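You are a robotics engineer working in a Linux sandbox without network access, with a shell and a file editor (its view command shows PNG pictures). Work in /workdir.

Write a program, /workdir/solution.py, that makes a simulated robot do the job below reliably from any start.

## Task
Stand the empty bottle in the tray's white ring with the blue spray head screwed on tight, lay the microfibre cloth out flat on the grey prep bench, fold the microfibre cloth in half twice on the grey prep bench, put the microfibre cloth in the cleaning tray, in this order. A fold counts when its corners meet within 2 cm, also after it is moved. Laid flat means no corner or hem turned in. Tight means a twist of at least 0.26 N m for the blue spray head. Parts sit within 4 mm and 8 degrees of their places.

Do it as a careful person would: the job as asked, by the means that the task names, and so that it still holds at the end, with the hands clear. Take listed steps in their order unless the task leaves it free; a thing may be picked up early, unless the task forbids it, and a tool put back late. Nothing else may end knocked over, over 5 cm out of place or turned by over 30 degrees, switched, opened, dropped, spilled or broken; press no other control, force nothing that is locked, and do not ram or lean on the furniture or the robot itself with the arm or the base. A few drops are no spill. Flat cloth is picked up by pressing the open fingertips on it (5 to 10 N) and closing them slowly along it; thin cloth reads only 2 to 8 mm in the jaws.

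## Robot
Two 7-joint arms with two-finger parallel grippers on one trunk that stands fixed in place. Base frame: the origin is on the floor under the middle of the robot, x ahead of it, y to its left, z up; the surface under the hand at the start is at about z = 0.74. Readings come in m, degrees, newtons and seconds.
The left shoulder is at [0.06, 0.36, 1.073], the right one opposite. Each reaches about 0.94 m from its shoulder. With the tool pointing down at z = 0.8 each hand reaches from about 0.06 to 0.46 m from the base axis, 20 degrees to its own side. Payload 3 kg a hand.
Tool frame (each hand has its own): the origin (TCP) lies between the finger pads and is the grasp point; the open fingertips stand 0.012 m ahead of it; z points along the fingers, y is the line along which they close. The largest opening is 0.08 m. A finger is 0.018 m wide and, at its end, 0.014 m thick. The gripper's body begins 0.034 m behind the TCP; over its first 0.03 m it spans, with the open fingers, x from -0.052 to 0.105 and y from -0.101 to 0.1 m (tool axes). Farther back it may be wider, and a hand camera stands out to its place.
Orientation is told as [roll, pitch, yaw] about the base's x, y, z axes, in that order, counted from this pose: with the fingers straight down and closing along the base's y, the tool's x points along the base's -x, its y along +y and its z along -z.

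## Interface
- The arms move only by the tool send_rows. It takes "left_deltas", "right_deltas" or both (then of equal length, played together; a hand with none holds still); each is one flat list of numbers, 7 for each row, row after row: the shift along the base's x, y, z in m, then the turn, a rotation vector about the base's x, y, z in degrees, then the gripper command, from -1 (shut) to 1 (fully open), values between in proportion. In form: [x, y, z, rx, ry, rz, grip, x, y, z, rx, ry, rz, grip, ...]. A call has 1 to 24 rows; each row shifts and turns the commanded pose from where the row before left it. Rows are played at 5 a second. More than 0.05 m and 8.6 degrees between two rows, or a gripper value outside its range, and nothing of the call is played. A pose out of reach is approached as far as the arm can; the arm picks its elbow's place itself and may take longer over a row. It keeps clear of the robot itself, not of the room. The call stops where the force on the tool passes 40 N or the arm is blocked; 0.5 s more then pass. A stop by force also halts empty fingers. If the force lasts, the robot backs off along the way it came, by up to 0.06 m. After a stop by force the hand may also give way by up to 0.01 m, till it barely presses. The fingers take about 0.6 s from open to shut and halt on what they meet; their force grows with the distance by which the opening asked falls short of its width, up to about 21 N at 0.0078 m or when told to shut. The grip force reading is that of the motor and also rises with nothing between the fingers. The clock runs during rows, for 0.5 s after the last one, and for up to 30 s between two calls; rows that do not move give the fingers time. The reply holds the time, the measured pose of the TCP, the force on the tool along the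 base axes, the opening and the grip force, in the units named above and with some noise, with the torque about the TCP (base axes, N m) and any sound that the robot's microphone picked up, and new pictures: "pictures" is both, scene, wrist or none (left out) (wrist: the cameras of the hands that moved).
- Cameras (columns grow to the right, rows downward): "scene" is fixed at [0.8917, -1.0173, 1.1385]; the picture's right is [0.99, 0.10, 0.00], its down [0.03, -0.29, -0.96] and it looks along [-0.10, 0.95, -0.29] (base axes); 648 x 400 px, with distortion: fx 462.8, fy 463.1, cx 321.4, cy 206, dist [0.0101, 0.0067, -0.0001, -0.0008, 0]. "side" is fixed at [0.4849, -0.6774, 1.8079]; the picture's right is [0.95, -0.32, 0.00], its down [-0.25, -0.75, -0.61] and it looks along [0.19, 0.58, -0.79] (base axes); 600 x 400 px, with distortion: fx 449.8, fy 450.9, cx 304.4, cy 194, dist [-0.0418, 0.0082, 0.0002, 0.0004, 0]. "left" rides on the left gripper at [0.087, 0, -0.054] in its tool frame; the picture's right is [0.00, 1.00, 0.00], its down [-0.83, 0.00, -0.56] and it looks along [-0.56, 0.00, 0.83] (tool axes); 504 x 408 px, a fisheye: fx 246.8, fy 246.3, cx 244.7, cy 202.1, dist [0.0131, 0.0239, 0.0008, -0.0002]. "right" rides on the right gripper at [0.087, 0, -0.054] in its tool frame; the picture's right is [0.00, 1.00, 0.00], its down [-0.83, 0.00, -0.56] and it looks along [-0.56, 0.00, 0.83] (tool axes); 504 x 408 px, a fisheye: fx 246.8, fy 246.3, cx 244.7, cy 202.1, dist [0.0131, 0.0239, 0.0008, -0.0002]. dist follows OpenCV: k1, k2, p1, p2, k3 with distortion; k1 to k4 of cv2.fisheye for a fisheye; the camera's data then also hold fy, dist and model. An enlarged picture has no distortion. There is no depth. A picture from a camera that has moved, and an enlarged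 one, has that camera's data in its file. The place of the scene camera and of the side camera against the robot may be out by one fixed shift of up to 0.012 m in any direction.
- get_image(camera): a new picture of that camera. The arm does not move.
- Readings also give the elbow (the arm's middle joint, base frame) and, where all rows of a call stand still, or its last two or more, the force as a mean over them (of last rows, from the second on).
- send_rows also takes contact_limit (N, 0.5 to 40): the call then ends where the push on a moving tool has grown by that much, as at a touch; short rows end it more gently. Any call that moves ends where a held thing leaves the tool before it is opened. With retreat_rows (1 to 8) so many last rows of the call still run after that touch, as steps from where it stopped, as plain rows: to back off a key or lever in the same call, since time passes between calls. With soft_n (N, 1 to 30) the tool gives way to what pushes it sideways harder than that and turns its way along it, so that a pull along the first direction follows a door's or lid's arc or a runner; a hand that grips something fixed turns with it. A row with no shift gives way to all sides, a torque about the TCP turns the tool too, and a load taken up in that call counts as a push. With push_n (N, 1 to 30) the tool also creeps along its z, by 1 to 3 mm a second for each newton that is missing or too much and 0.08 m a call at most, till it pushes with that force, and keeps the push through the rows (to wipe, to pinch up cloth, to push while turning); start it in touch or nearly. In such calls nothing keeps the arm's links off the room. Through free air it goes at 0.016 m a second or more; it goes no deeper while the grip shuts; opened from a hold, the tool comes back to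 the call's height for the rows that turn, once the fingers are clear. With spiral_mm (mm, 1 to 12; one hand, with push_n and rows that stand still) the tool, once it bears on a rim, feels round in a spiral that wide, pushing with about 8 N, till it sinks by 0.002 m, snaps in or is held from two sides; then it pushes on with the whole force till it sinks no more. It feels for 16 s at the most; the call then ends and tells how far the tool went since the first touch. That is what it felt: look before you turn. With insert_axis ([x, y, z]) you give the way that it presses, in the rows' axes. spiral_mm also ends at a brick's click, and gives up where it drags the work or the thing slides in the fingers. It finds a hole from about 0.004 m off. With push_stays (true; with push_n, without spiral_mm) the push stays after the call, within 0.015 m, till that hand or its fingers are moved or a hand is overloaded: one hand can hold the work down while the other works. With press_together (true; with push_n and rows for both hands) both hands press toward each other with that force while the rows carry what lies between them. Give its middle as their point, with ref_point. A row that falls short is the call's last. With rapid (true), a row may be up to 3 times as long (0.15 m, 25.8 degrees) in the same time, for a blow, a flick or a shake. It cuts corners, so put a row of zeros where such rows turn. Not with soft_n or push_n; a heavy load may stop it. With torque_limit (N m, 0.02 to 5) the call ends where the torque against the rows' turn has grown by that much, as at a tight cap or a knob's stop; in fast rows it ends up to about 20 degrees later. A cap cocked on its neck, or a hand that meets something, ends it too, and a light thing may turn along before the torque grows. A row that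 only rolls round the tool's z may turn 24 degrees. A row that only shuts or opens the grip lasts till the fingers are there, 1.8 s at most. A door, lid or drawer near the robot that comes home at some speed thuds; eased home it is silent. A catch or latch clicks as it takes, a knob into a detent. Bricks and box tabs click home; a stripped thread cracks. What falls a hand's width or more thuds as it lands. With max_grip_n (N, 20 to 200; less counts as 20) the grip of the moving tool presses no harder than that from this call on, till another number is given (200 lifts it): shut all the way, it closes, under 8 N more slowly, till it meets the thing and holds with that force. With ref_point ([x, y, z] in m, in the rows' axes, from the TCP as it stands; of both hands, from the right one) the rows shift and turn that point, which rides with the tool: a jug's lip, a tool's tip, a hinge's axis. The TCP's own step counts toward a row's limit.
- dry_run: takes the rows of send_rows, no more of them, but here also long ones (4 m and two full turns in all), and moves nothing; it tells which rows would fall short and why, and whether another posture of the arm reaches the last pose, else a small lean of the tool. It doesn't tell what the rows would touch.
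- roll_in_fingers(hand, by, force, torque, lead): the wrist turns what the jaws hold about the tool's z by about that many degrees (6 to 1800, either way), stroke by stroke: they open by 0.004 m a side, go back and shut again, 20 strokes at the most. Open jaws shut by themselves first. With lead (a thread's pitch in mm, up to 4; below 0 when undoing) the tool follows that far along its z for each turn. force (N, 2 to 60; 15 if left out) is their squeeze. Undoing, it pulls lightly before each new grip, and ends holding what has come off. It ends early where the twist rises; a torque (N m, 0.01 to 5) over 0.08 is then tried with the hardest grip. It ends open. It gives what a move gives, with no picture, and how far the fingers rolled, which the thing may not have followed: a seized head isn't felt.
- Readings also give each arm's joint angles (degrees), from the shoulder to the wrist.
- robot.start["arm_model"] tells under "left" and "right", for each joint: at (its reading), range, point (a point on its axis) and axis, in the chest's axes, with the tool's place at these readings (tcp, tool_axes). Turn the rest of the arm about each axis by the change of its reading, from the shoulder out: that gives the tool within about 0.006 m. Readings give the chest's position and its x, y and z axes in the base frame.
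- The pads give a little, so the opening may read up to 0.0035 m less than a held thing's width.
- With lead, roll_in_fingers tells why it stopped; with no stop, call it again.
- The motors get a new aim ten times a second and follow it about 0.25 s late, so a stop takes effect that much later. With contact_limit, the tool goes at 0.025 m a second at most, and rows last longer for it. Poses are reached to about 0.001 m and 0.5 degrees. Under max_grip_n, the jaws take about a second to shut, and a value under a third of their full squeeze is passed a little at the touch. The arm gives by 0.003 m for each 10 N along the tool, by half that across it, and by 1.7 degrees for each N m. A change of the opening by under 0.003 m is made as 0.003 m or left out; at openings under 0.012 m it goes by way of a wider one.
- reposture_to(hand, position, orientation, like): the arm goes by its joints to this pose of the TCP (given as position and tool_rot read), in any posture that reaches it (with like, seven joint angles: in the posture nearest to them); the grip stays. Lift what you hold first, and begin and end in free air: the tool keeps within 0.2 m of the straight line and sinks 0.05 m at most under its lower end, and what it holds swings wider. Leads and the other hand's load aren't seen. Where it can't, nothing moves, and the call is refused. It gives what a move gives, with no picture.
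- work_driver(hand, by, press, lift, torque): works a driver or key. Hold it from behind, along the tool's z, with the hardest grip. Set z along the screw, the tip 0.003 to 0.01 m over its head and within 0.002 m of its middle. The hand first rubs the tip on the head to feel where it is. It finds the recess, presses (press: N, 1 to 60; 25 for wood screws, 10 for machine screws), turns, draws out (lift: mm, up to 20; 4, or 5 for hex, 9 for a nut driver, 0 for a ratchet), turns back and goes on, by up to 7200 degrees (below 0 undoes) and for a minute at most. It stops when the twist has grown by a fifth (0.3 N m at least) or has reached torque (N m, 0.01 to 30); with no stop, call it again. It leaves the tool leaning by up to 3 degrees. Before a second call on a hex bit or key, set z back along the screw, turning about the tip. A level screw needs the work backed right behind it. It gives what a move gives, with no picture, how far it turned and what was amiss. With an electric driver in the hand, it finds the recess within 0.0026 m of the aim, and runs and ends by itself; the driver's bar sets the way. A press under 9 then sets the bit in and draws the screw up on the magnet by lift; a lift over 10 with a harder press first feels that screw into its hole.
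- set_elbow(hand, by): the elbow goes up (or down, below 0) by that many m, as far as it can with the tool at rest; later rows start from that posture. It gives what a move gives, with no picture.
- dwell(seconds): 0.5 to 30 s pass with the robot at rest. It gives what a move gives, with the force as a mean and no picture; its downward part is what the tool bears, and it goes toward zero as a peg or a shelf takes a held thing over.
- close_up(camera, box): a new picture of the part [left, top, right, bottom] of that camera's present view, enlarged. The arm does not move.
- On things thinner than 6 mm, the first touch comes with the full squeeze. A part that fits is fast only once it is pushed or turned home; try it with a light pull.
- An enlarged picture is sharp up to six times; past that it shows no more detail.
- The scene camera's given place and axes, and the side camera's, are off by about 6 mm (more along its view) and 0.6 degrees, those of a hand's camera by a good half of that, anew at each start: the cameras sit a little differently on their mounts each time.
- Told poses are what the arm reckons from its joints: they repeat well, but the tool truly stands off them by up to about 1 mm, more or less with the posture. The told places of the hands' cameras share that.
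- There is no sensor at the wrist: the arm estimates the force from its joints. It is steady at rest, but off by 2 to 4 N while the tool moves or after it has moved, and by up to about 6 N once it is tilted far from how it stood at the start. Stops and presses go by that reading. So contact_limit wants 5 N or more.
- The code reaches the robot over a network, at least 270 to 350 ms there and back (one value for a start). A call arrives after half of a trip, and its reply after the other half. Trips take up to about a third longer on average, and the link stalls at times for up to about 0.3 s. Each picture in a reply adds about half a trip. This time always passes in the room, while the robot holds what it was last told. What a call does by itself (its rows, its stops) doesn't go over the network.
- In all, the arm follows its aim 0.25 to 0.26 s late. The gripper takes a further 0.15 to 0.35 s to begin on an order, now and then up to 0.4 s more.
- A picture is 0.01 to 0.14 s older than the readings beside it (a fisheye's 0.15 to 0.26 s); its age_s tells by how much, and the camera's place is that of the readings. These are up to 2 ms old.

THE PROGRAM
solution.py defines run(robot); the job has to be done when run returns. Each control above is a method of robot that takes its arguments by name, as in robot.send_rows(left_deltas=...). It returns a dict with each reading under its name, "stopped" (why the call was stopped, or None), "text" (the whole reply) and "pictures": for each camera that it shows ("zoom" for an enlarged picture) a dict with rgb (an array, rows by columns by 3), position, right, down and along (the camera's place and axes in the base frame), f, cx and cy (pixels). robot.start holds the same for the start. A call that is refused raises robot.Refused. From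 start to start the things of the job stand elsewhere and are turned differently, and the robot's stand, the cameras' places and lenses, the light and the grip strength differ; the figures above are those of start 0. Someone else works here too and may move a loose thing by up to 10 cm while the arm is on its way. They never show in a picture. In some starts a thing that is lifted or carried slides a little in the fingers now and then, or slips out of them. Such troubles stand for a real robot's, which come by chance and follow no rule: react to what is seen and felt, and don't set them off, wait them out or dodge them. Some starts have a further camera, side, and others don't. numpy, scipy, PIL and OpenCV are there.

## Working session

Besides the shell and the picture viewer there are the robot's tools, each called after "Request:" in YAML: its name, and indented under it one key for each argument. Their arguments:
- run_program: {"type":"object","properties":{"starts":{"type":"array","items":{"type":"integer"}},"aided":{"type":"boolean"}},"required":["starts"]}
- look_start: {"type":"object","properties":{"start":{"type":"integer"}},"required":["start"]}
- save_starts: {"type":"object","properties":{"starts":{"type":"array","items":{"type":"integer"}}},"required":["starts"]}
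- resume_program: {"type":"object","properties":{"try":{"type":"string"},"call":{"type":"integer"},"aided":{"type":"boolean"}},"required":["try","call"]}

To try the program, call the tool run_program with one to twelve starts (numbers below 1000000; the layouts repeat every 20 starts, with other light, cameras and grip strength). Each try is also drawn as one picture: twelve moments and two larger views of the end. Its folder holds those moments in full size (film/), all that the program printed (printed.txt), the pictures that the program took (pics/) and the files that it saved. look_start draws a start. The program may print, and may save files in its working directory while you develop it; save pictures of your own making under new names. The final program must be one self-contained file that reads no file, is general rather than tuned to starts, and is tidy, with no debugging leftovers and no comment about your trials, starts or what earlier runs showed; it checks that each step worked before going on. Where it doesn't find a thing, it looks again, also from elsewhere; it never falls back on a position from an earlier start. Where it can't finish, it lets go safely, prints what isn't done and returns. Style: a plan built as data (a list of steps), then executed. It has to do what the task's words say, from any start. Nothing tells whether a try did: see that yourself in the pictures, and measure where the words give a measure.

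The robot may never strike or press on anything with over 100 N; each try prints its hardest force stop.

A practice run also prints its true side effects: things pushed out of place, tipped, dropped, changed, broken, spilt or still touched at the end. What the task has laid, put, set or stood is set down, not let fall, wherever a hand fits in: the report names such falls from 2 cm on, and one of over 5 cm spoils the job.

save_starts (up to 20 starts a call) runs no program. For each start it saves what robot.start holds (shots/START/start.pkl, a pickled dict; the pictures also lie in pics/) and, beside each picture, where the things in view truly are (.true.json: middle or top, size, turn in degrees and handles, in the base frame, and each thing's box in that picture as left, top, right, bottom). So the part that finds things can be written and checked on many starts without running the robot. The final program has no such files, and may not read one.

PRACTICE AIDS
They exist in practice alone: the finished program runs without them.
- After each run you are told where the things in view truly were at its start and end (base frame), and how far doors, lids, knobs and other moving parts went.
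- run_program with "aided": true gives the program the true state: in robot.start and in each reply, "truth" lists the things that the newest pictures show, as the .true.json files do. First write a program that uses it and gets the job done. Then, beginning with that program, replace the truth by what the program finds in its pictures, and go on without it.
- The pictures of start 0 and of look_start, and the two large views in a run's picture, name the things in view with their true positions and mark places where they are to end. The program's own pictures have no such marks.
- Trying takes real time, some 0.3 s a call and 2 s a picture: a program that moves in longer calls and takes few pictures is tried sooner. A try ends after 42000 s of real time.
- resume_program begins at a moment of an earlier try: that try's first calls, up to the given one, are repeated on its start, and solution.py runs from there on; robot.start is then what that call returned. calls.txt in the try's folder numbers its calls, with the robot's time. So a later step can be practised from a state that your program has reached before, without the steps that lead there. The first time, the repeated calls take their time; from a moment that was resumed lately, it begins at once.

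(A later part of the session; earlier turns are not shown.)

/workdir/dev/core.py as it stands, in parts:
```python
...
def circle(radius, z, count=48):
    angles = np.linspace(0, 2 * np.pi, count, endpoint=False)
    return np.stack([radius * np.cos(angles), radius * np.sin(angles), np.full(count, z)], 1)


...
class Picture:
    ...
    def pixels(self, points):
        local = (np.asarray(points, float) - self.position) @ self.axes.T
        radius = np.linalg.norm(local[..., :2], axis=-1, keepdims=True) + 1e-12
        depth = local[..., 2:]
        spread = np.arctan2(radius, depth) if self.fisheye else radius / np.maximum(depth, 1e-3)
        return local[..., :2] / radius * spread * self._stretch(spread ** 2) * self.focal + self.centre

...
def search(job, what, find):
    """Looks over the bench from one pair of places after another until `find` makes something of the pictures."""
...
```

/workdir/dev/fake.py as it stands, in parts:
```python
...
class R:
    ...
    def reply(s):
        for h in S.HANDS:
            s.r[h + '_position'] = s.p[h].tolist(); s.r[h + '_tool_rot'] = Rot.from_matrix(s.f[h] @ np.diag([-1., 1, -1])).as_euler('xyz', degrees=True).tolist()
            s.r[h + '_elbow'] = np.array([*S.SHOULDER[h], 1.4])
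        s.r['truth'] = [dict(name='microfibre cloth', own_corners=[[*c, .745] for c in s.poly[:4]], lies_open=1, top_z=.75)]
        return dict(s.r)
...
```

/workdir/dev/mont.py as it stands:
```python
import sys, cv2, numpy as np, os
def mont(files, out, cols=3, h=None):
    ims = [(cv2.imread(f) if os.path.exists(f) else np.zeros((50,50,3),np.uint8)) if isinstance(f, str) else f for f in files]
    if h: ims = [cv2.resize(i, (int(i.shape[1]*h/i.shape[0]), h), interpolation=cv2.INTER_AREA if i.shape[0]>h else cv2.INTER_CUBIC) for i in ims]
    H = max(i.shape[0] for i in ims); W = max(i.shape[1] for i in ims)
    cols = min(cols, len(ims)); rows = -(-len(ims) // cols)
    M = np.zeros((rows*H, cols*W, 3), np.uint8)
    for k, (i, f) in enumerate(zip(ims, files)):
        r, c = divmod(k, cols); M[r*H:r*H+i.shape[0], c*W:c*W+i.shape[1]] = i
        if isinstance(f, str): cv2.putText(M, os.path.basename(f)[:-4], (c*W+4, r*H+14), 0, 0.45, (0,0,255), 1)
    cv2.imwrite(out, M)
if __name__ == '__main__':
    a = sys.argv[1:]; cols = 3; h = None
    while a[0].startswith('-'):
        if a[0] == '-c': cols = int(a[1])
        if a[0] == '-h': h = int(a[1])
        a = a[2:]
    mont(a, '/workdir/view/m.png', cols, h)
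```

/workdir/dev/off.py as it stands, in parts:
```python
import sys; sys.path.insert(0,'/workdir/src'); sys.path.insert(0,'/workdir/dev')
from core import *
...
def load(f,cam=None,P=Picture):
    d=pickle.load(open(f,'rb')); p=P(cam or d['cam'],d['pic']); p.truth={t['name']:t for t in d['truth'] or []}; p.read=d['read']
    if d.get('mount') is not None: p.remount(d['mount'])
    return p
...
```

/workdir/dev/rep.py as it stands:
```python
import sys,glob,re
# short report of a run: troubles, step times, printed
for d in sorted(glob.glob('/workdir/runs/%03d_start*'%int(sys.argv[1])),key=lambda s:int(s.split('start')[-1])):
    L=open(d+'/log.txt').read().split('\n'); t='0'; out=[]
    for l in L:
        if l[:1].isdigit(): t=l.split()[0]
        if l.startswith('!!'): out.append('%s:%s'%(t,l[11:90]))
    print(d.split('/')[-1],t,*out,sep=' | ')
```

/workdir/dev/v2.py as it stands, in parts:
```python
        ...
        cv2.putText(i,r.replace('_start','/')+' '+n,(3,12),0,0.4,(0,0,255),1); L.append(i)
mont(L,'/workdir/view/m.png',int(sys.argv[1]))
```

Request:
run_program:
  starts: [156,157,158,159,160,161,162,163,164,165,166,167]
  aided: true

```text
start 156: the program ran to its end; ended at 742 s after 316 calls; force stops 0; side effects: kit cloth is still touched; picture: runs/033_start156/film.png
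truly, at the start (base frame, m): empty spray bottle middle [0.569, 0.05, 0.822], turned -80.0 degrees; blue spray head middle [0.574, -0.064, 0.844], turned -71.0 degrees; microfibre cloth middle [0.379, -0.143, 0.761], its own corners [[0.336, -0.037, 0.747], [0.357, -0.18, 0.742], [0.337, -0.129, 0.804], [0.458, -0.043, 0.742]], 30% lying open; grey prep bench top [0.615, 0.2, 0.74], turned -90.0 degrees; kit tray top [0.393, 0.51, 0.744], turned -90.0 degrees; new spray trigger middle [0.568, -0.046, 0.902], turned to -0.0 degrees (shut 0.0, open 22.0); steel stand middle [0.576, -0.07, 0.816], turned -71.0 degrees; cleaning tray middle [0.425, 0.51, 0.753], turned -90.0 degrees
truly, at the end (base frame, m): empty spray bottle middle [0.532, 0.55, 0.826], turned 12.0 degrees; blue spray head middle [0.538, 0.55, 0.86], turned -180.0 degrees; microfibre cloth middle [0.534, 0.201, 0.743], its own corners [[0.398, 0.334, 0.742], [0.702, 0.315, 0.746], [0.686, 0.065, 0.757], [0.38, 0.099, 0.755]], 92% lying open; grey prep bench top [0.615, 0.2, 0.74], turned -90.0 degrees; cleaning tray middle [0.425, 0.51, 0.753], turned -90.0 degrees; steel stand middle [0.576, -0.07, 0.816], turned -71.0 degrees; new spray trigger middle [0.557, 0.55, 0.918], turned to -0.0 degrees (shut 0.0, open 22.0)
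truly, parts that move: new spray trigger turns from 0 (shut) to 22 (open) degrees: -0 at the start, -0 to -0 on the way, -0 at the end
flat t333 open 1.0
fold1 [11 11] 21.0
fold_again t408 xy 17 3d 18
stow_cloth t467 xy 18 3d 19
Could not lay the cloth out flat: a pose is out of reach
flat t727 open 1.0
time cap

start 157: the program ran to its end; ended at 743 s after 313 calls; force stops 0; side effects: kit cloth is still touched; picture: runs/033_start157/film.png
truly, at the start (base frame, m): empty spray bottle middle [0.569, -0.005, 0.822], turned -88.0 degrees; blue spray head middle [0.542, -0.154, 0.844], turned -108.0 degrees; microfibre cloth middle [0.379, -0.243, 0.761], its own corners [[0.336, -0.137, 0.747], [0.357, -0.28, 0.742], [0.337, -0.229, 0.804], [0.458, -0.143, 0.742]], 30% lying open; grey prep bench top [0.615, 0.1, 0.74], turned -90.0 degrees; kit tray top [0.393, 0.41, 0.744], turned -90.0 degrees; new spray trigger middle [0.548, -0.136, 0.902], turned to -0.0 degrees (shut 0.0, open 22.0); steel stand middle [0.54, -0.16, 0.816], turned -108.0 degrees
truly, at the end (base frame, m): empty spray bottle middle [0.533, 0.45, 0.826], turned -4.0 degrees; blue spray head middle [0.539, 0.45, 0.86], turned -180.0 degrees; microfibre cloth middle [0.343, -0.227, 0.747], its own corners [[0.37, -0.42, 0.775], [0.395, -0.114, 0.762], [0.351, -0.032, 0.747], [0.239, -0.236, 0.742]], 50% lying open; grey prep bench top [0.615, 0.1, 0.74], turned -90.0 degrees; kit tray top [0.393, 0.41, 0.744], turned -90.0 degrees; steel stand middle [0.54, -0.16, 0.816], turned -108.0 degrees
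truly, parts that move: new spray trigger turns from 0 (shut) to 22 (open) degrees: -0 at the start, -0 to -0 on the way, -0 at the end
flat t293 open 1.0
fold1 [11  9] 16.0
fold_again t353 xy 16 3d 20
stow_cloth t396 xy 16 3d 21
Could not lay the cloth out flat: the cloth is not where it was
Could not lay the cloth out flat: stopped in row 11 (left hand): the held thing left the tool; the commanded pose is now the measured one
time cap

start 158: the program ran to its end; ended at 223 s after 161 calls; force stops 0; side effects: none; picture: runs/033_start158/film.png
truly, at the start (base frame, m): empty spray bottle middle [0.56, 0.034, 0.822], turned -100.0 degrees; blue spray head middle [0.544, -0.109, 0.844], turned -82.0 degrees; microfibre cloth middle [0.379, -0.193, 0.761], its own corners [[0.336, -0.087, 0.747], [0.357, -0.23, 0.742], [0.337, -0.179, 0.804], [0.458, -0.093, 0.742]], 30% lying open; grey prep bench top [0.615, 0.15, 0.74], turned -90.0 degrees; kit tray top [0.393, 0.46, 0.744], turned -90.0 degrees; new spray trigger middle [0.542, -0.09, 0.902], turned to -0.0 degrees (shut 0.0, open 22.0); steel stand middle [0.545, -0.115, 0.816], turned -82.0 degrees
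truly, at the end (base frame, m): empty spray bottle middle [0.561, 0.034, 0.822], turned -100.0 degrees; blue spray head middle [0.498, 0.061, 0.829], turned 83.0 degrees; microfibre cloth middle [0.379, -0.193, 0.761], its own corners [[0.336, -0.087, 0.747], [0.357, -0.23, 0.742], [0.337, -0.179, 0.804], [0.458, -0.093, 0.742]], 30% lying open; grey prep bench top [0.615, 0.15, 0.74], turned -90.0 degrees; kit tray top [0.393, 0.46, 0.744], turned -90.0 degrees; new spray trigger middle [0.495, 0.041, 0.771], turned to -0.0 degrees (shut 0.0, open 22.0); steel stand middle [0.545, -0.115, 0.816], turned -82.0 degrees; cleaning tray middle [0.425, 0.46, 0.753], turned -90.0 degrees
truly, parts that move: new spray trigger turns from 0 (shut) to 22 (open) degrees: -0 at the start, -0 to -0 on the way, -0 at the end
Could not set the spray head on the bottle: stopped in row 12 (right hand): the held thing left the tool; the commanded pose is now the measured one
Could not find the bottle and the spray head: the spray head is not where it was
Could not find the bottle and the spray head: the spray head is not where it was
Could not find the bottle and the spray head: the spray head is not where it was
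Could not find the bottle and the spray head: the spray head is not where it was
Not done: find the bottle and the spray head; hold the bottle; set the spray head on the bottle; screw the spray head tight; stand the bottle in the ring; lay the cloth out flat; fold the cloth in half; fold the cloth in half again; put the cloth in the tray; lay the cloth out flat; fold the cloth in half; fold the cloth in half again; put the cloth in the tray; take the hands clear

start 159: the program ran to its end; ended at 744 s after 322 calls; force stops 1, the hardest at 44 N; side effects: kit cloth is still touched; picture: runs/033_start159/film.png
truly, at the start (base frame, m): empty spray bottle middle [0.592, 0.143, 0.822], turned -110.0 degrees; blue spray head middle [0.574, 0.029, 0.844], turned -121.0 degrees; microfibre cloth middle [0.429, -0.093, 0.761], its own corners [[0.386, 0.013, 0.747], [0.407, -0.13, 0.742], [0.387, -0.079, 0.804], [0.508, 0.007, 0.742]], 30% lying open; grey prep bench top [0.665, 0.25, 0.74], turned -90.0 degrees; kit tray top [0.443, 0.56, 0.744], turned -90.0 degrees; new spray trigger middle [0.584, 0.045, 0.902], turned to -0.0 degrees (shut 0.0, open 22.0); steel stand middle [0.571, 0.024, 0.816], turned -121.0 degrees
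truly, at the end (base frame, m): empty spray bottle middle [0.583, 0.599, 0.826], turned -20.0 degrees; blue spray head middle [0.589, 0.599, 0.86], turned 180.0 degrees; microfibre cloth middle [0.382, -0.171, 0.749], its own corners [[0.352, -0.074, 0.742], [0.378, -0.103, 0.742], [0.427, -0.068, 0.742], [0.387, -0.058, 0.742]], 30% lying open; grey prep bench top [0.665, 0.25, 0.74], turned -90.0 degrees; kit tray top [0.443, 0.56, 0.744], turned -90.0 degrees; steel stand middle [0.571, 0.024, 0.816], turned -121.0 degrees
truly, parts that move: new spray trigger turns from 0 (shut) to 22 (open) degrees: -0 at the start, -0 to -0 on the way, -0 at the end
flat t313 open 1.0
fold1 [14 12] 15.0
Could not fold the cloth in half again: the lower layer does not come between the fingers
flat t560 open 1.0
fold1 [11 13] 19.0
fold_again t624 xy 17 3d 18
stow_cloth t682 xy 17 3d 17
time cap

start 160: the program ran to its end; ended at 741 s after 310 calls; force stops 1, the hardest at 43 N; side effects: kit cloth is still touched; picture: runs/033_start160/film.png
truly, at the start (base frame, m): empty spray bottle middle [0.653, -0.015, 0.822], turned -89.0 degrees; blue spray head middle [0.617, -0.112, 0.844], turned -78.0 degrees; microfibre cloth middle [0.479, -0.193, 0.761], its own corners [[0.436, -0.087, 0.747], [0.457, -0.23, 0.742], [0.437, -0.179, 0.804], [0.558, -0.093, 0.742]], 30% lying open; grey prep bench top [0.715, 0.15, 0.74], turned -90.0 degrees; kit tray top [0.493, 0.46, 0.744], turned -90.0 degrees; new spray trigger middle [0.613, -0.093, 0.902], turned to -0.0 degrees (shut 0.0, open 22.0); steel stand middle [0.618, -0.118, 0.816], turned -78.0 degrees; cleaning tray middle [0.525, 0.46, 0.753], turned -90.0 degrees
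truly, at the end (base frame, m): empty spray bottle middle [0.635, 0.499, 0.826], turned 15.0 degrees; blue spray head middle [0.629, 0.499, 0.86], turned 0.0 degrees; microfibre cloth middle [0.496, 0.152, 0.85], its own corners [[0.594, 0.03, 0.742], [0.467, 0.044, 1.008], [0.466, 0.274, 0.988], [0.587, 0.277, 0.748]], 44% lying open; grey prep bench top [0.715, 0.15, 0.74], turned -90.0 degrees; kit tray top [0.494, 0.46, 0.744], turned -90.0 degrees; new spray trigger middle [0.61, 0.499, 0.918], turned to -0.0 degrees (shut 0.0, open 22.0); steel stand middle [0.618, -0.118, 0.816], turned -78.0 degrees; cleaning tray middle [0.526, 0.46, 0.753], turned -90.0 degrees
truly, parts that move: new spray trigger turns from 0 (shut) to 22 (open) degrees: -0 at the start, -0 to -0 on the way, -0 at the end
flat t359 open 1.0
fold1 [14 18] 22.0
fold_again t413 xy 20 3d 20
stow_cloth t472 xy 22 3d 24
time cap

start 161: the program ran to its end; ended at 741 s after 336 calls; force stops 0; side effects: none; picture: runs/033_start161/film.png
truly, at the start (base frame, m): empty spray bottle middle [0.632, -0.006, 0.822], turned -94.0 degrees; blue spray head middle [0.667, -0.09, 0.844], turned -60.0 degrees; microfibre cloth middle [0.479, -0.193, 0.761], its own corners [[0.436, -0.087, 0.747], [0.457, -0.23, 0.742], [0.437, -0.179, 0.804], [0.558, -0.093, 0.742]], 30% lying open; grey prep bench top [0.715, 0.15, 0.74], turned -90.0 degrees; kit tray top [0.493, 0.46, 0.744], turned -90.0 degrees; new spray trigger middle [0.657, -0.073, 0.902], turned to -0.0 degrees (shut 0.0, open 22.0); steel stand middle [0.67, -0.095, 0.816], turned -60.0 degrees
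truly, at the end (base frame, m): empty spray bottle middle [0.632, 0.498, 0.826], turned 28.0 degrees; blue spray head middle [0.638, 0.498, 0.86], turned -180.0 degrees; microfibre cloth middle [0.609, 0.175, 0.745], its own corners [[0.698, 0.055, 0.742], [0.682, 0.04, 0.749], [0.688, 0.297, 0.75], [0.689, 0.306, 0.742]], 53% lying open; grey prep bench top [0.715, 0.15, 0.74], turned -90.0 degrees; kit tray top [0.493, 0.46, 0.744], turned -90.0 degrees; steel stand middle [0.67, -0.095, 0.816], turned -60.0 degrees; cleaning tray middle [0.525, 0.459, 0.753], turned -90.0 degrees
truly, parts that move: new spray trigger turns from 0 (shut) to 22 (open) degrees: -0 at the start, -0 to -0 on the way, -0 at the end
Could not set the spray head on the bottle: stopped in row 6 (right hand): the held thing left the tool; the commanded pose is now the measured one
Could not lay the cloth out flat: stopped in row 3 (right hand): the held thing left the tool; the commanded pose is now the measured one
flat t434 open 0.98
fold1 [15 12] 18.0
fold_again t515 xy 20 3d 22
stow_cloth t554 xy 22 3d 23
flat t717 open 1.0
time cap

start 162: the program ran to its end; ended at 742 s after 342 calls; force stops 0; side effects: kit cloth is still touched; picture: runs/033_start162/film.png
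truly, at the start (base frame, m): empty spray bottle middle [0.721, 0.084, 0.822], turned -57.0 degrees; blue spray head middle [0.739, -0.025, 0.844], turned -77.0 degrees; microfibre cloth middle [0.529, -0.143, 0.761], its own corners [[0.486, -0.037, 0.747], [0.507, -0.18, 0.742], [0.487, -0.129, 0.804], [0.608, -0.043, 0.742]], 30% lying open; grey prep bench top [0.765, 0.2, 0.74], turned -90.0 degrees; kit tray top [0.543, 0.51, 0.744], turned -90.0 degrees; new spray trigger middle [0.734, -0.007, 0.902], turned to -0.0 degrees (shut 0.0, open 22.0); cleaning tray middle [0.575, 0.51, 0.753], turned -90.0 degrees; steel stand middle [0.74, -0.031, 0.816], turned -77.0 degrees
truly, at the end (base frame, m): empty spray bottle middle [0.684, 0.551, 0.826], turned 15.0 degrees; blue spray head middle [0.69, 0.551, 0.86], turned 180.0 degrees; microfibre cloth middle [0.485, 0.14, 0.748], its own corners [[0.606, 0.075, 0.743], [0.494, 0.344, 0.77], [0.604, 0.138, 0.745], [0.403, -0.034, 0.755]], 56% lying open; grey prep bench top [0.765, 0.2, 0.74], turned -90.0 degrees; kit tray top [0.543, 0.51, 0.744], turned -90.0 degrees; cleaning tray middle [0.575, 0.51, 0.753], turned -90.0 degrees; new spray trigger middle [0.709, 0.551, 0.918], turned to -0.0 degrees (shut 0.0, open 22.0); steel stand middle [0.74, -0.031, 0.816], turned -77.0 degrees
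truly, parts that move: new spray trigger turns from 0 (shut) to 22 (open) degrees: -0 at the start, -0 to -0 on the way, -0 at the end
Could not stand the bottle in the ring: the spray head does not stand upright
Could not lay the cloth out flat: stopped in row 1 (left hand): the held thing left the tool; the commanded pose is now the measured one
flat t384 open 1.0
fold1 [16 13] 16.0
fold_again t438 xy 17 3d 18
stow_cloth t494 xy 21 3d 22
time cap

start 163: the program ran to its end; ended at 744 s after 329 calls; force stops 0; side effects: none; picture: runs/033_start163/film.png
truly, at the start (base frame, m): empty spray bottle middle [0.663, 0.08, 0.822], turned -126.0 degrees; blue spray head middle [0.656, -0.028, 0.844], turned -110.0 degrees; microfibre cloth middle [0.479, -0.143, 0.761], its own corners [[0.436, -0.037, 0.747], [0.457, -0.18, 0.742], [0.437, -0.129, 0.804], [0.558, -0.043, 0.742]], 30% lying open; grey prep bench top [0.715, 0.2, 0.74], turned -90.0 degrees; kit tray top [0.493, 0.51, 0.744], turned -90.0 degrees; new spray trigger middle [0.662, -0.01, 0.902], turned to -0.0 degrees (shut 0.0, open 22.0); steel stand middle [0.654, -0.033, 0.816], turned -110.0 degrees; cleaning tray middle [0.525, 0.51, 0.753], turned -90.0 degrees
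truly, at the end (base frame, m): empty spray bottle middle [0.633, 0.551, 0.826], turned -106.0 degrees; blue spray head middle [0.638, 0.551, 0.86], turned -180.0 degrees; microfibre cloth middle [0.484, 0.158, 0.749], its own corners [[0.567, 0.097, 0.749], [0.558, 0.11, 0.754], [0.558, 0.097, 0.742], [0.562, 0.087, 0.747]], 27% lying open; grey prep bench top [0.715, 0.2, 0.74], turned -90.0 degrees; kit tray top [0.493, 0.51, 0.744], turned -90.0 degrees; steel stand middle [0.654, -0.034, 0.816], turned -110.0 degrees; cleaning tray middle [0.525, 0.51, 0.753], turned -90.0 degrees
truly, parts that move: new spray trigger turns from 0 (shut) to 22 (open) degrees: -0 at the start, -0 to -0 on the way, -0 at the end
flat t327 open 1.0
fold1 [9 8] 11.0
fold_again t433 xy 26 3d 29
Could not put the cloth in the tray: the cloth hangs over the rim of the tray
flat t649 open 1.0
fold1 [ 9 12] 17.0
fold_again t711 xy 24 3d 25
time cap

start 164: the program ran to its end; ended at 741 s after 311 calls; force stops 1, the hardest at 40 N; side effects: none; picture: runs/033_start164/film.png
truly, at the start (base frame, m): empty spray bottle middle [0.633, 0.015, 0.822], turned -91.0 degrees; blue spray head middle [0.632, -0.105, 0.844], turned -104.0 degrees; microfibre cloth middle [0.429, -0.193, 0.761], its own corners [[0.386, -0.087, 0.747], [0.407, -0.23, 0.742], [0.387, -0.179, 0.804], [0.508, -0.093, 0.742]], 30% lying open; grey prep bench top [0.665, 0.15, 0.74], turned -90.0 degrees; kit tray top [0.443, 0.46, 0.744], turned -90.0 degrees; new spray trigger middle [0.637, -0.086, 0.902], turned to -0.0 degrees (shut 0.0, open 22.0); steel stand middle [0.631, -0.11, 0.816], turned -104.0 degrees; cleaning tray middle [0.475, 0.46, 0.753], turned -90.0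 degrees
truly, at the end (base frame, m): empty spray bottle middle [0.582, 0.499, 0.826], turned 13.0 degrees; blue spray head middle [0.588, 0.499, 0.86], turned 180.0 degrees; microfibre cloth middle [0.395, 0.049, 0.748], its own corners [[0.504, 0.085, 0.742], [0.286, -0.103, 0.755], [0.518, -0.055, 0.745], [0.404, 0.258, 0.742]], 57% lying open; grey prep bench top [0.665, 0.15, 0.74], turned -90.0 degrees; kit tray top [0.443, 0.46, 0.744], turned -90.0 degrees; steel stand middle [0.631, -0.11, 0.816], turned -104.0 degrees
truly, parts that move: new spray trigger turns from 0 (shut) to 22 (open) degrees: -0 at the start, -0 to -0 on the way, -0 at the end
flat t380 open 1.0
fold1 [20 13] 23.0
fold_again t435 xy 19 3d 24
stow_cloth t493 xy 28 3d 29
Could not lay the cloth out flat: the cloth is not where it was
Could not lay the cloth out flat: the cloth is not where it was
time cap

start 165: the program ran to its end; ended at 745 s after 310 calls; force stops 0; side effects: none; picture: runs/033_start165/film.png
truly, at the start (base frame, m): empty spray bottle middle [0.541, 0.063, 0.822], turned -113.0 degrees; blue spray head middle [0.586, -0.081, 0.844], turned -94.0 degrees; microfibre cloth middle [0.379, -0.143, 0.761], its own corners [[0.336, -0.037, 0.747], [0.357, -0.18, 0.742], [0.337, -0.129, 0.804], [0.458, -0.043, 0.742]], 30% lying open; grey prep bench top [0.615, 0.2, 0.74], turned -90.0 degrees; kit tray top [0.393, 0.51, 0.744], turned -90.0 degrees; new spray trigger middle [0.587, -0.062, 0.902], turned to -0.0 degrees (shut 0.0, open 22.0); steel stand middle [0.585, -0.087, 0.816], turned -94.0 degrees; cleaning tray middle [0.425, 0.51, 0.753], turned -90.0 degrees
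truly, at the end (base frame, m): empty spray bottle middle [0.533, 0.551, 0.826], turned -29.0 degrees; blue spray head middle [0.539, 0.551, 0.86], turned -180.0 degrees; microfibre cloth middle [0.556, 0.187, 0.742], its own corners [[0.398, 0.044, 0.742], [0.727, 0.082, 0.742], [0.71, 0.33, 0.745], [0.382, 0.301, 0.742]], 99% lying open; grey prep bench top [0.615, 0.2, 0.74], turned -90.0 degrees; kit tray top [0.393, 0.51, 0.744], turned -90.0 degrees; steel stand middle [0.585, -0.087, 0.816], turned -94.0 degrees; cleaning tray middle [0.425, 0.51, 0.753], turned -90.0 degrees
truly, parts that move: new spray trigger turns from 0 (shut) to 22 (open) degrees: -0 at the start, -0 to -0 on the way, -0 at the end
flat t317 open 1.0
fold1 [12 16] 21.0
fold_again t376 xy 20 3d 26
stow_cloth t420 xy 26 3d 30
time cap

start 166: the program ran to its end; ended at 744 s after 337 calls; force stops 0; side effects: kit cloth is still touched; picture: runs/033_start166/film.png
truly, at the start (base frame, m): empty spray bottle middle [0.538, -0.001, 0.822], turned -89.0 degrees; blue spray head middle [0.59, -0.098, 0.844], turned -120.0 degrees; microfibre cloth middle [0.379, -0.193, 0.761], its own corners [[0.336, -0.087, 0.747], [0.357, -0.23, 0.742], [0.337, -0.179, 0.804], [0.458, -0.093, 0.742]], 30% lying open; grey prep bench top [0.615, 0.15, 0.74], turned -90.0 degrees; kit tray top [0.393, 0.46, 0.744], turned -90.0 degrees; new spray trigger middle [0.6, -0.081, 0.902], turned to -0.0 degrees (shut 0.0, open 22.0); steel stand middle [0.587, -0.103, 0.816], turned -120.0 degrees
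truly, at the end (base frame, m): empty spray bottle middle [0.533, 0.501, 0.826], turned 14.0 degrees; blue spray head middle [0.527, 0.501, 0.86], turned 0.0 degrees; microfibre cloth middle [0.376, -0.178, 0.754], its own corners [[0.378, -0.362, 0.76], [0.342, -0.067, 0.742], [0.402, -0.024, 0.746], [0.326, -0.191, 0.742]], 44% lying open; grey prep bench top [0.615, 0.15, 0.74], turned -90.0 degrees; kit tray top [0.393, 0.46, 0.744], turned -90.0 degrees; steel stand middle [0.587, -0.103, 0.816], turned -120.0 degrees; cleaning tray middle [0.425, 0.46, 0.753], turned -90.0 degrees
truly, parts that move: new spray trigger turns from 0 (shut) to 22 (open) degrees: -0 at the start, -0 to -0 on the way, -0 at the end
Could not stand the bottle in the ring: the spray head does not stand upright
Could not stand the bottle in the ring: the spray head does not stand upright
flat t449 open 1.0
fold1 [13 17] 18.0
fold_again t511 xy 22 3d 27
stow_cloth t570 xy 28 3d 31
time cap

start 167: the program ran to its end; ended at 741 s after 326 calls; force stops 0; side effects: kit cloth is still touched; picture: runs/033_start167/film.png
truly, at the start (base frame, m): empty spray bottle middle [0.643, 0.117, 0.822], turned -70.0 degrees; blue spray head middle [0.67, 0.006, 0.844], turned -58.0 degrees; microfibre cloth middle [0.479, -0.093, 0.761], its own corners [[0.436, 0.013, 0.747], [0.457, -0.13, 0.742], [0.437, -0.079, 0.804], [0.558, 0.007, 0.742]], 30% lying open; grey prep bench top [0.715, 0.25, 0.74], turned -90.0 degrees; kit tray top [0.493, 0.56, 0.744], turned -90.0 degrees; new spray trigger middle [0.66, 0.022, 0.902], turned to -0.0 degrees (shut 0.0, open 22.0); steel stand middle [0.673, 0.001, 0.816], turned -58.0 degrees; cleaning tray middle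 [0.525, 0.56, 0.753], turned -90.0 degrees
truly, at the end (base frame, m): empty spray bottle middle [0.632, 0.599, 0.826], turned 69.0 degrees; blue spray head middle [0.626, 0.599, 0.86], turned 0.0 degrees; microfibre cloth middle [0.436, 0.212, 0.747], its own corners [[0.317, 0.039, 0.762], [0.57, 0.235, 0.742], [0.437, 0.402, 0.749], [0.466, 0.103, 0.742]], 53% lying open; grey prep bench top [0.715, 0.25, 0.74], turned -90.0 degrees; kit tray top [0.493, 0.56, 0.744], turned -90.0 degrees; cleaning tray middle [0.525, 0.56, 0.753], turned -90.0 degrees; new spray trigger middle [0.607, 0.599, 0.918], turned to -0.0 degrees (shut 0.0, open 22.0); steel stand middle [0.673, 0.001, 0.816], turned -58.0 degrees
truly, parts that move: new spray trigger turns from 0 (shut) to 22 (open) degrees: -0 at the start, -0 to -0 on the way, -0 at the end
Could not set the spray head on the bottle: stopped in row 4 (right hand): the held thing left the tool; the commanded pose is now the measured one
flat t367 open 1.0
fold1 [16 10] 17.0
fold_again t450 xy 22 3d 24
stow_cloth t492 xy 24 3d 25
Could not lay the cloth out flat: the cloth is not where it was
time cap
```

```bash
cd /workdir; python dev/rep.py 33; grep -H '^##' runs/033_start*/log.txt | sed 's/runs.033_start//; s/.log.txt:##//'
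```

```text
033_start156 | 741 | 623:'a pose is out of reach')
033_start157 | 742 | 596:'the cloth is not where it was') | 693:'stopped in row 11 (left hand): the held thing left the tool; the commanded pos
033_start158 | 223 | 74:'stopped in row 12 (right hand): the held thing left the tool; the commanded po | 113:'the spray head is not where it was') | 146:'the spray head is not where it was') | 180:'the spray head is not where it was') | 214:'the spray head is not where it was')
033_start159 | 743 | 425:'the lower layer does not come between the fingers')
033_start160 | 741
033_start161 | 741 | 70:'stopped in row 6 (right hand): the held thing left the tool; the commanded pos | 311:'stopped in row 3 (right hand): the held thing left the tool; the commanded pos
033_start162 | 742 | 155:'the spray head does not stand upright') | 249:'stopped in row 1 (left hand): the held thing left the tool; the commanded pose
033_start163 | 744 | 475:'the cloth hangs over the rim of the tray')
033_start164 | 741 | 635:'the cloth is not where it was') | 730:'the cloth is not where it was')
033_start165 | 743
033_start166 | 744 | 180:'the spray head does not stand upright') | 220:'the spray head does not stand upright')
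033_start167 | 741 | 74:'stopped in row 4 (right hand): the held thing left the tool; the commanded pos | 640:'the cloth is not where it was')
156 flat t333 1.0 (0, 0, 0)
156 f1 t380 (-3 -11 20 2) (0 -11 14 7) top20 d166 b271 a1
156 f2 t408 z2 (-2 -9 13) (7 -6 13) (6 7 17) xy 17 3d 18 top39 d175 b138 a1
156 rolled y8 x0 t417 z2 (-2 -9 13) (7 -6 13) (6 7 17) xy 17 3d 18 top39 d175 b138 a1
156 rolled y-8 x0 t422 z2 (-2 -9 13) (7 -6 13) (6 7 17) xy 17 3d 18 top39 d175 b138 a1
156 slid t445 z2 (-2 -8 11) (6 -5 12) (6 8 16) xy 17 3d 18 top33 d175 b138 a-2
156 tray t467 z6 (-4 -2 15) (4 1 17) (7 13 19) xy 18 3d 19 top36 d187 b143 a0
156 flat t727 1.0 (1, 1, 1)
157 flat t293 1.0 (0, 0, 1)
157 f1 t322 (-3 -11 12 2) (-2 -9 15 2) top20 d167 b268 a5
157 f2 t353 z2 (-4 -7 9) (-1 -9 13) (2 7 21) xy 16 3d 20 top35 d175 b138 a5
157 slid t375 z2 (-4 -7 8) (-1 -10 12) (2 6 20) xy 16 3d 19 top33 d175 b137 a-3
157 tray t396 z6 (-3 0 12) (0 -3 16) (5 13 22) xy 16 3d 21 top37 d186 b140 a-0
159 flat t313 1.0 (1, 0, 1)
159 f1 t339 (-12 -7 5 3) (-2 -12 7 3) top25 d168 b271 a3
159 f2 FAILED t424 z3 (-12 -4 6) (-6 251 6) (-1 252 2) xy 257 3d 257 top25 d169 b266 a2
159 flat t560 1.0 (0, 1, 0)
159 f1 t593 (1 -13 22 8) (9 -7 18 8) top25 d170 b270 a2
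159 f2 t624 z2 (5 -10 6) (9 -7 8) (-1 6 13) xy 17 3d 18 top43 d171 b135 a4
159 rolled y0 x8 t635 z2 (5 -10 6) (9 -7 8) (-1 6 13) xy 17 3d 18 top43 d171 b135 a4
159 rolled y0 x-8 t640 z2 (5 -10 6) (9 -7 8) (-1 6 13) xy 17 3d 18 top43 d171 b135 a4
159 slid t660 z2 (6 -11 6) (8 -8 8) (0 6 13) xy 17 3d 19 top38 d172 b136 a-3
159 tray t682 z8 (2 -4 12) (6 0 13) (-1 13 17) xy 17 3d 17 top42 d184 b141 a-4
160 flat t359 1.0 (0, 1, 0)
160 f1 t385 (-6 -13 4 6) (11 -15 19 7) top25 d171 b270 a4
160 f2 t413 z2 (-8 -12 3) (11 -2 5) (-1 2 16) xy 20 3d 20 top43 d179 b140 a7
160 rolled y-8 x0 t423 z2 (-8 -12 3) (11 -2 5) (-1 2 16) xy 20 3d 20 top43 d179 b140 a7
160 rolled y8 x0 t429 z2 (-8 -12 3) (11 -2 5) (-1 2 16) xy 20 3d 20 top43 d179 b140 a7
160 slid t449 z2 (-8 -13 3) (11 -2 5) (-1 2 16) xy 21 3d 22 top41 d178 b140 a-4
160 tray t472 z6 (-11 -11 8) (8 1 9) (-1 8 19) xy 22 3d 24 top44 d187 b147 a-4
161 flat t434 0.98 (0, 1, 1)
161 f1 t459 (1 -12 12 7) (10 -11 19 9) top27 d170 b271 a-1
161 f2 t515 z3 (1 -8 7) (7 -4 5) (-9 8 16) xy 20 3d 22 top45 d177 b136 a1
161 slid t533 z3 (0 -9 7) (7 -5 4) (-6 8 16) xy 18 3d 21 top39 d176 b135 a-3
161 tray t554 z9 (0 -1 13) (8 5 9) (1 21 19) xy 22 3d 23 top42 d185 b145 a6
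161 flat t717 1.0 (1, 2, 0)
162 flat t384 1.0 (1, 1, 0)
162 f1 t410 (-5 -12 5 2) (12 -11 15 14) top19 d170 b271 a1
162 f2 t438 z2 (-7 -11 6) (3 1 7) (-4 6 12) xy 17 3d 18 top42 d173 b138 a3
162 rolled y8 x0 t448 z2 (-7 -11 6) (3 1 7) (-3 6 12) xy 17 3d 18 top42 d173 b138 a3
162 rolled y-8 x0 t454 z2 (-7 -11 6) (3 1 7) (-3 6 12) xy 17 3d 18 top42 d173 b138 a3
162 slid t472 z2 (-7 -10 5) (3 1 7) (-2 7 12) xy 17 3d 19 top37 d174 b139 a-3
162 tray t494 z6 (-10 -2 11) (2 8 11) (-1 18 15) xy 21 3d 22 top37 d182 b141 a-8
163 flat t327 1.0 (1, 1, 1)
163 f1 t354 (-4 -8 9 2) (3 -7 16 8) top19 d169 b270 a3
163 f2 t433 z2 (-5 -5 8) (6 6 14) (7 19 20) xy 26 3d 29 top32 d179 b137 a3
163 slid t453 z2 (-5 -5 7) (7 4 13) (7 17 19) xy 25 3d 28 top29 d180 b137 a-2
163 tray FAILED t475 z6 (-4 1 11) (9 16 18) (14 35 21) xy 38 3d 40 top36 d193 b149 a0
163 flat t649 1.0 (0, 2, 0)
163 f1 t678 (2 -12 16 4) (7 -5 20 8) top23 d170 b271 a4
163 f2 t711 z2 (5 -10 7) (9 -1 9) (-1 13 15) xy 24 3d 25 top39 d175 b137 a3
163 rolled y8 x0 t721 z2 (5 -10 7) (9 -1 9) (-1 13 15) xy 24 3d 25 top39 d175 b137 a3
163 rolled y-8 x0 t726 z2 (5 -10 7) (9 -1 9) (-1 13 15) xy 24 3d 25 top39 d175 b137 a3
164 flat t380 1.0 (0, 2, 0)
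164 f1 t407 (-16 -12 12 2) (6 -12 19 11) top21 d168 b268 a-3
164 f2 t435 z2 (-14 -10 8) (5 -4 8) (-8 10 23) xy 19 3d 24 top34 d174 b137 a-2
164 rolled y0 x8 t445 z2 (-14 -10 8) (5 -5 8) (-8 10 23) xy 19 3d 24 top34 d174 b137 a-2
164 rolled y0 x-8 t451 z2 (-14 -10 8) (5 -5 8) (-8 10 23) xy 19 3d 24 top34 d174 b137 a-2
164 slid t471 z2 (-14 -10 8) (5 -4 7) (-7 10 19) xy 21 3d 23 top32 d174 b137 a-3
164 tray t493 z6 (-10 -3 13) (9 2 10) (4 21 20) xy 28 3d 29 top38 d189 b146 a-3
165 flat t317 1.0 (0, 2, 1)
165 f1 t343 (-4 -11 8 7) (10 -13 18 5) top24 d171 b269 a2
165 f2 t376 z2 (-8 -8 3) (4 6 16) (-5 11 21) xy 20 3d 26 top42 d176 b139 a5
165 slid t399 z2 (-7 -9 3) (5 4 16) (-4 11 21) xy 20 3d 27 top36 d175 b138 a-3
165 tray t420 z6 (-8 -9 8) (6 3 18) (0 16 22) xy 26 3d 30 top44 d184 b148 a-10
166 flat t449 1.0 (1, 2, 0)
166 f1 t484 (-9 -9 2 4) (5 -16 9 3) top29 d169 b270 a3
166 f2 t511 z2 (-9 -8 2) (6 -3 16) (5 10 18) xy 22 3d 27 top43 d176 b139 a5
166 rolled y-8 x0 t521 z2 (-9 -8 2) (6 -3 16) (5 10 18) xy 22 3d 27 top43 d176 b139 a5
166 rolled y8 x0 t526 z2 (-9 -8 2) (6 -3 16) (5 10 18) xy 22 3d 27 top43 d176 b139 a5
166 slid t548 z2 (-8 -10 2) (5 -5 14) (5 8 18) xy 22 3d 27 top37 d176 b138 a-3
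166 tray t570 z6 (-9 -5 8) (9 6 15) (10 18 20) xy 28 3d 31 top43 d189 b145 a-5
167 flat t367 1.0 (1, 2, 1)
167 f1 t396 (-11 -12 3 7) (-2 -10 8 2) top25 d168 b271 a6
167 f2 t450 z2 (-12 -7 4) (4 -16 12) (11 -5 14) xy 22 3d 24 top39 d184 b143 a11
167 slid t470 z2 (-12 -8 4) (4 -18 10) (11 -6 12) xy 22 3d 24 top37 d183 b142 a-3
167 tray t492 z7 (-11 0 9) (3 -10 16) (13 7 16) xy 24 3d 25 top41 d195 b149 a4
```

```bash
cd /workdir; cat > dev/opt.py <<'E'
import re,glob,sys,numpy as np
rows=[]
for run in sys.argv[1:]:
  for f in sorted(glob.glob('/workdir/runs/%s_start*/log.txt'%run)):
    cur=None
    for l in open(f):
        if not l.startswith('##'): continue
        t=l.split()[1]; m=[list(map(int,x.split())) for x in re.findall(r'\(([-\d ]+)\)',l)]
        if t=='flat': cur=dict(s=f.split('start')[1][:-8],v=l[l.index('('):].strip()); rows.append(cur)
        elif t=='f1' and 'FAILED' not in l: cur['f1']=np.array(m)
        elif t in('f2','tray') and not (t=='f2' and 'FAILED' in l): cur[t]=np.array([[0,0,int(re.search(r' z(\d+)',l).group(1))]]+m,float)
def worst(c,d,k=2):
    c=c.copy(); c[2:,:2]+=d; return np.linalg.norm(c[:,None,:k]-c[None,:,:k],axis=-1).max()
if __name__=='__main__':
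  R=[r for r in rows if 'tray' in r]
  for k in ('f1','f2','tray'):
    A=np.array([r[k] for r in rows if k in r]); print(k,len(A),'mean',A.mean(0).round(1).tolist(),'sd',A.std(0).round(1).tolist())
  A=np.array([r['tray']-r['f2'] for r in R]); print('tow',A.mean(0).round(1).tolist(),A.std(0).round(1).tolist())
  best=sorted((np.mean([max(worst(r['f2'],(dx,dy)),worst(r['tray'],(dx,dy)))**3 for r in R])**(1/3),dx,dy) for dx in range(-14,10) for dy in range(-18,10))[:3]; print(best)
  d=best[0][1:]
  for r in R: print(r['s'],r['v'],'xy %.0f %.0f  3d %.0f %.0f'%(worst(r['f2'],d),worst(r['tray'],d),worst(r['f2'],d,3),worst(r['tray'],d,3)))
E
python dev/opt.py 033; ls runs/033_start156/*views*.jpg; python dev/mont.py -c 4 -h 440 $(for s in 156 160 164; do ls runs/033_start$s/*_.jpg runs/033_start$s/*pic*.jpg 2>/dev/null | head -0; done) 2>/dev/null; ls runs/033_start156/*.jpg | sed 's/.*\///' | tr '\n' ' '
```

```text
f1 13 mean [[-5.3, -11.0, 10.0, 4.3], [5.2, -10.7, 15.2, 6.7]] sd [[5.2, 1.8, 6.2, 2.3], [5.1, 3.0, 4.3, 3.5]]
f2 12 mean [[0.0, 0.0, 2.1], [-4.8, -8.8, 6.3], [5.8, -3.2, 10.5], [0.2, 7.8, 17.2]] sd [[0.0, 0.0, 0.3], [5.9, 1.9, 3.0], [3.1, 5.9, 3.8], [5.9, 5.6, 3.3]]
tray 11 mean [[0.0, 0.0, 6.5], [-6.2, -3.3, 10.9], [5.8, 2.6, 13.8], [4.6, 16.6, 19.1]] sd [[0.0, 0.0, 1.0], [4.4, 3.6, 2.3], [3.0, 6.2, 3.4], [5.4, 7.3, 2.2]]
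tow [[0.0, 0.0, 4.5], [-0.5, 5.4, 4.6], [0.3, 6.1, 3.2], [4.4, 9.3, 1.7]] [[0.0, 0.0, 0.8], [2.1, 2.9, 1.3], [2.5, 3.4, 1.6], [3.8, 3.5, 1.8]]
[(np.float64(19.614972655050977), -8, -9), (np.float64(19.642135318292123), -9, -9), (np.float64(19.648973424681863), -8, -8)]
156 (0, 0, 0) xy 15 12  3d 19 14
157 (0, 0, 1) xy 20 17  3d 23 18
159 (0, 1, 0) xy 16 15  3d 17 15
160 (0, 1, 0) xy 14 16  3d 18 16
161 (0, 1, 1) xy 20 17  3d 23 20
162 (1, 1, 0) xy 13 13  3d 16 16
163 (1, 1, 1) xy 16 27  3d 21 31
164 (0, 2, 0) xy 19 20  3d 26 22
165 (0, 2, 1) xy 13 16  3d 23 21
166 (1, 2, 0) xy 13 18  3d 19 21
167 (1, 2, 1) xy 25 20  3d 27 22
001_search.jpg 002_search.jpg 003_search.jpg 004_search.jpg 005_see_tray.jpg 006_sight_ring.jpg 007_sight_ring.jpg 008_sight_ring.jpg 009_sight_ring.jpg 010_sight_ring.jpg 011_sight_ring.jpg 012_search.jpg 013_search.jpg 014_search.jpg 015_search.jpg 016_sight_head.jpg 017_sight_head.jpg 018_sight_head.jpg 019_sight_head.jpg 020_sight_head.jpg 021_sight_head.jpg 022_see_bottle.jpg 023_see_bottle.jpg 024_see_bottle.jpg 025_see_bottle.jpg 026_see_bottle.jpg 027_see_bottle.jpg 028_sight_head.jpg 029_sight_head.jpg 030_head_in_hand.jpg 031_head_in_hand.jpg 032_head_in_hand.jpg 033_head_in_hand.jpg 034_sight_head.jpg 035_sight_head.jpg 036_sight_head.jpg 037_sight_head.jpg 038_sight_ring.jpg 039_sight_ring.jpg 040_see_bottle.jpg 041_see_bottle.jpg 042_sight_head.jpg 043_sight_head.jpg 044_see_tray.jpg 045_search.jpg 046_search.jpg 047_search.jpg 048_search.jpg 049_see_cloth.jpg 050_pinch_cloth.jpg 051_trail_from_right_hand.jpg 052_pinch_cloth.jpg 053_take_short_hem.jpg 054_pinch_cloth.jpg 055_see_cloth.jpg 056_pinch_cloth.jpg 057_pinch_cloth.jpg 058_see_cloth.jpg 059_pinch_cloth.jpg 060_pinch_cloth.jpg 061_see_cloth.jpg 062_pinch_cloth.jpg 063_pinch_cloth.jpg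 064_pinch_cloth.jpg 065_fold_once.jpg 066_fold_once.jpg 067_see_cloth.jpg 068_.jpg 069_.jpg 070_.jpg 071_.jpg 072_pinch_cloth.jpg 073_lift_left_end.jpg 074_see_cloth.jpg 075_.jpg 076_.jpg 077_.jpg 078_.jpg 079_see_cloth.jpg 080_see_tray.jpg 081_see_cloth.jpg 082_pinch_cloth.jpg 083_see_tray.jpg 084_see_cloth.jpg 085_see_cloth.jpg 086_search.jpg 087_search.jpg 088_search.jpg 089_search.jpg 090_see_cloth.jpg 091_see_cloth.jpg 092_pinch_cloth.jpg 093_trail_from_right_hand.jpg 094_pinch_cloth.jpg 095_trail_from_right_hand.jpg 096_pinch_cloth.jpg 097_take_short_hem.jpg 098_see_cloth.jpg 099_see_cloth.jpg 100_pinch_cloth.jpg 101_trail_from_right_hand.jpg 102_pinch_cloth.jpg 103_take_short_hem.jpg 104_pinch_cloth.jpg 105_see_cloth.jpg 106_pinch_cloth.jpg 107_pinch_cloth.jpg ls: cannot access 'runs/033_start156/*views*.jpg': No such file or directory
```

```bash
cd /workdir; cat > dev/zs.py <<'E'
import glob,sys,os,re,pickle
# zooms by stage
def zooms(run):
    out=[]
    for d in sorted(glob.glob('/workdir/runs/%s_start*'%run)):
        stage=None;k=0
        for l in open(d+'/log.txt'):
            if l.startswith('##'): stage=l.split()[1];k=0
            m=re.search(r'PIC (\d+)_ left',l)
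            if m and stage in('f1','f2','tray') and os.path.exists('%s/%03d_.jpg'%(d,int(m.group(1))+1)):
                out.append((stage,k,'%s/%03d_'%(d,int(m.group(1))+1)));k+=1
    return out
E
cat > /tmp/z.py <<'E'
import sys; sys.path.insert(0,'/workdir/dev')
from zs import *; from off import *
import cv2, numpy as np
ims=[]
for st,k,f in zooms(sys.argv[1]):
    if st!=sys.argv[2]: continue
    p=load(f+'.pkl'); im=cv2.imread(f+'.jpg'); c=np.array(p.truth['microfibre cloth']['own_corners']); 
    for q in c:
        u=p.pixels(q); cv2.circle(im,(int(u[0]),int(u[1])),3,(0,0,255),-1)
    im=cv2.resize(im,(460,460)); cv2.putText(im,f.split('start')[1],(5,20),0,.6,(0,0,255),2); ims.append(im)
ims=ims[:12]
while len(ims)%4: ims.append(ims[0]*0)
cv2.imwrite('/workdir/view/m.png',np.vstack([np.hstack(ims[i:i+4]) for i in range(0,len(ims),4)]))
E
cat dev/off.py; python /tmp/z.py 033 f2
```

```text
import sys; sys.path.insert(0,'/workdir/src'); sys.path.insert(0,'/workdir/dev')
from core import *
import pickle, glob, os
from mont import mont
np.set_printoptions(suppress=True, linewidth=200)
def load(f,cam=None,P=Picture):
    d=pickle.load(open(f,'rb')); p=P(cam or d['cam'],d['pic']); p.truth={t['name']:t for t in d['truth'] or []}; p.read=d['read']
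    if d.get('mount') is not None: p.remount(d['mount'])
    return p
ST=(2,3,15,16,17,18,19)
```

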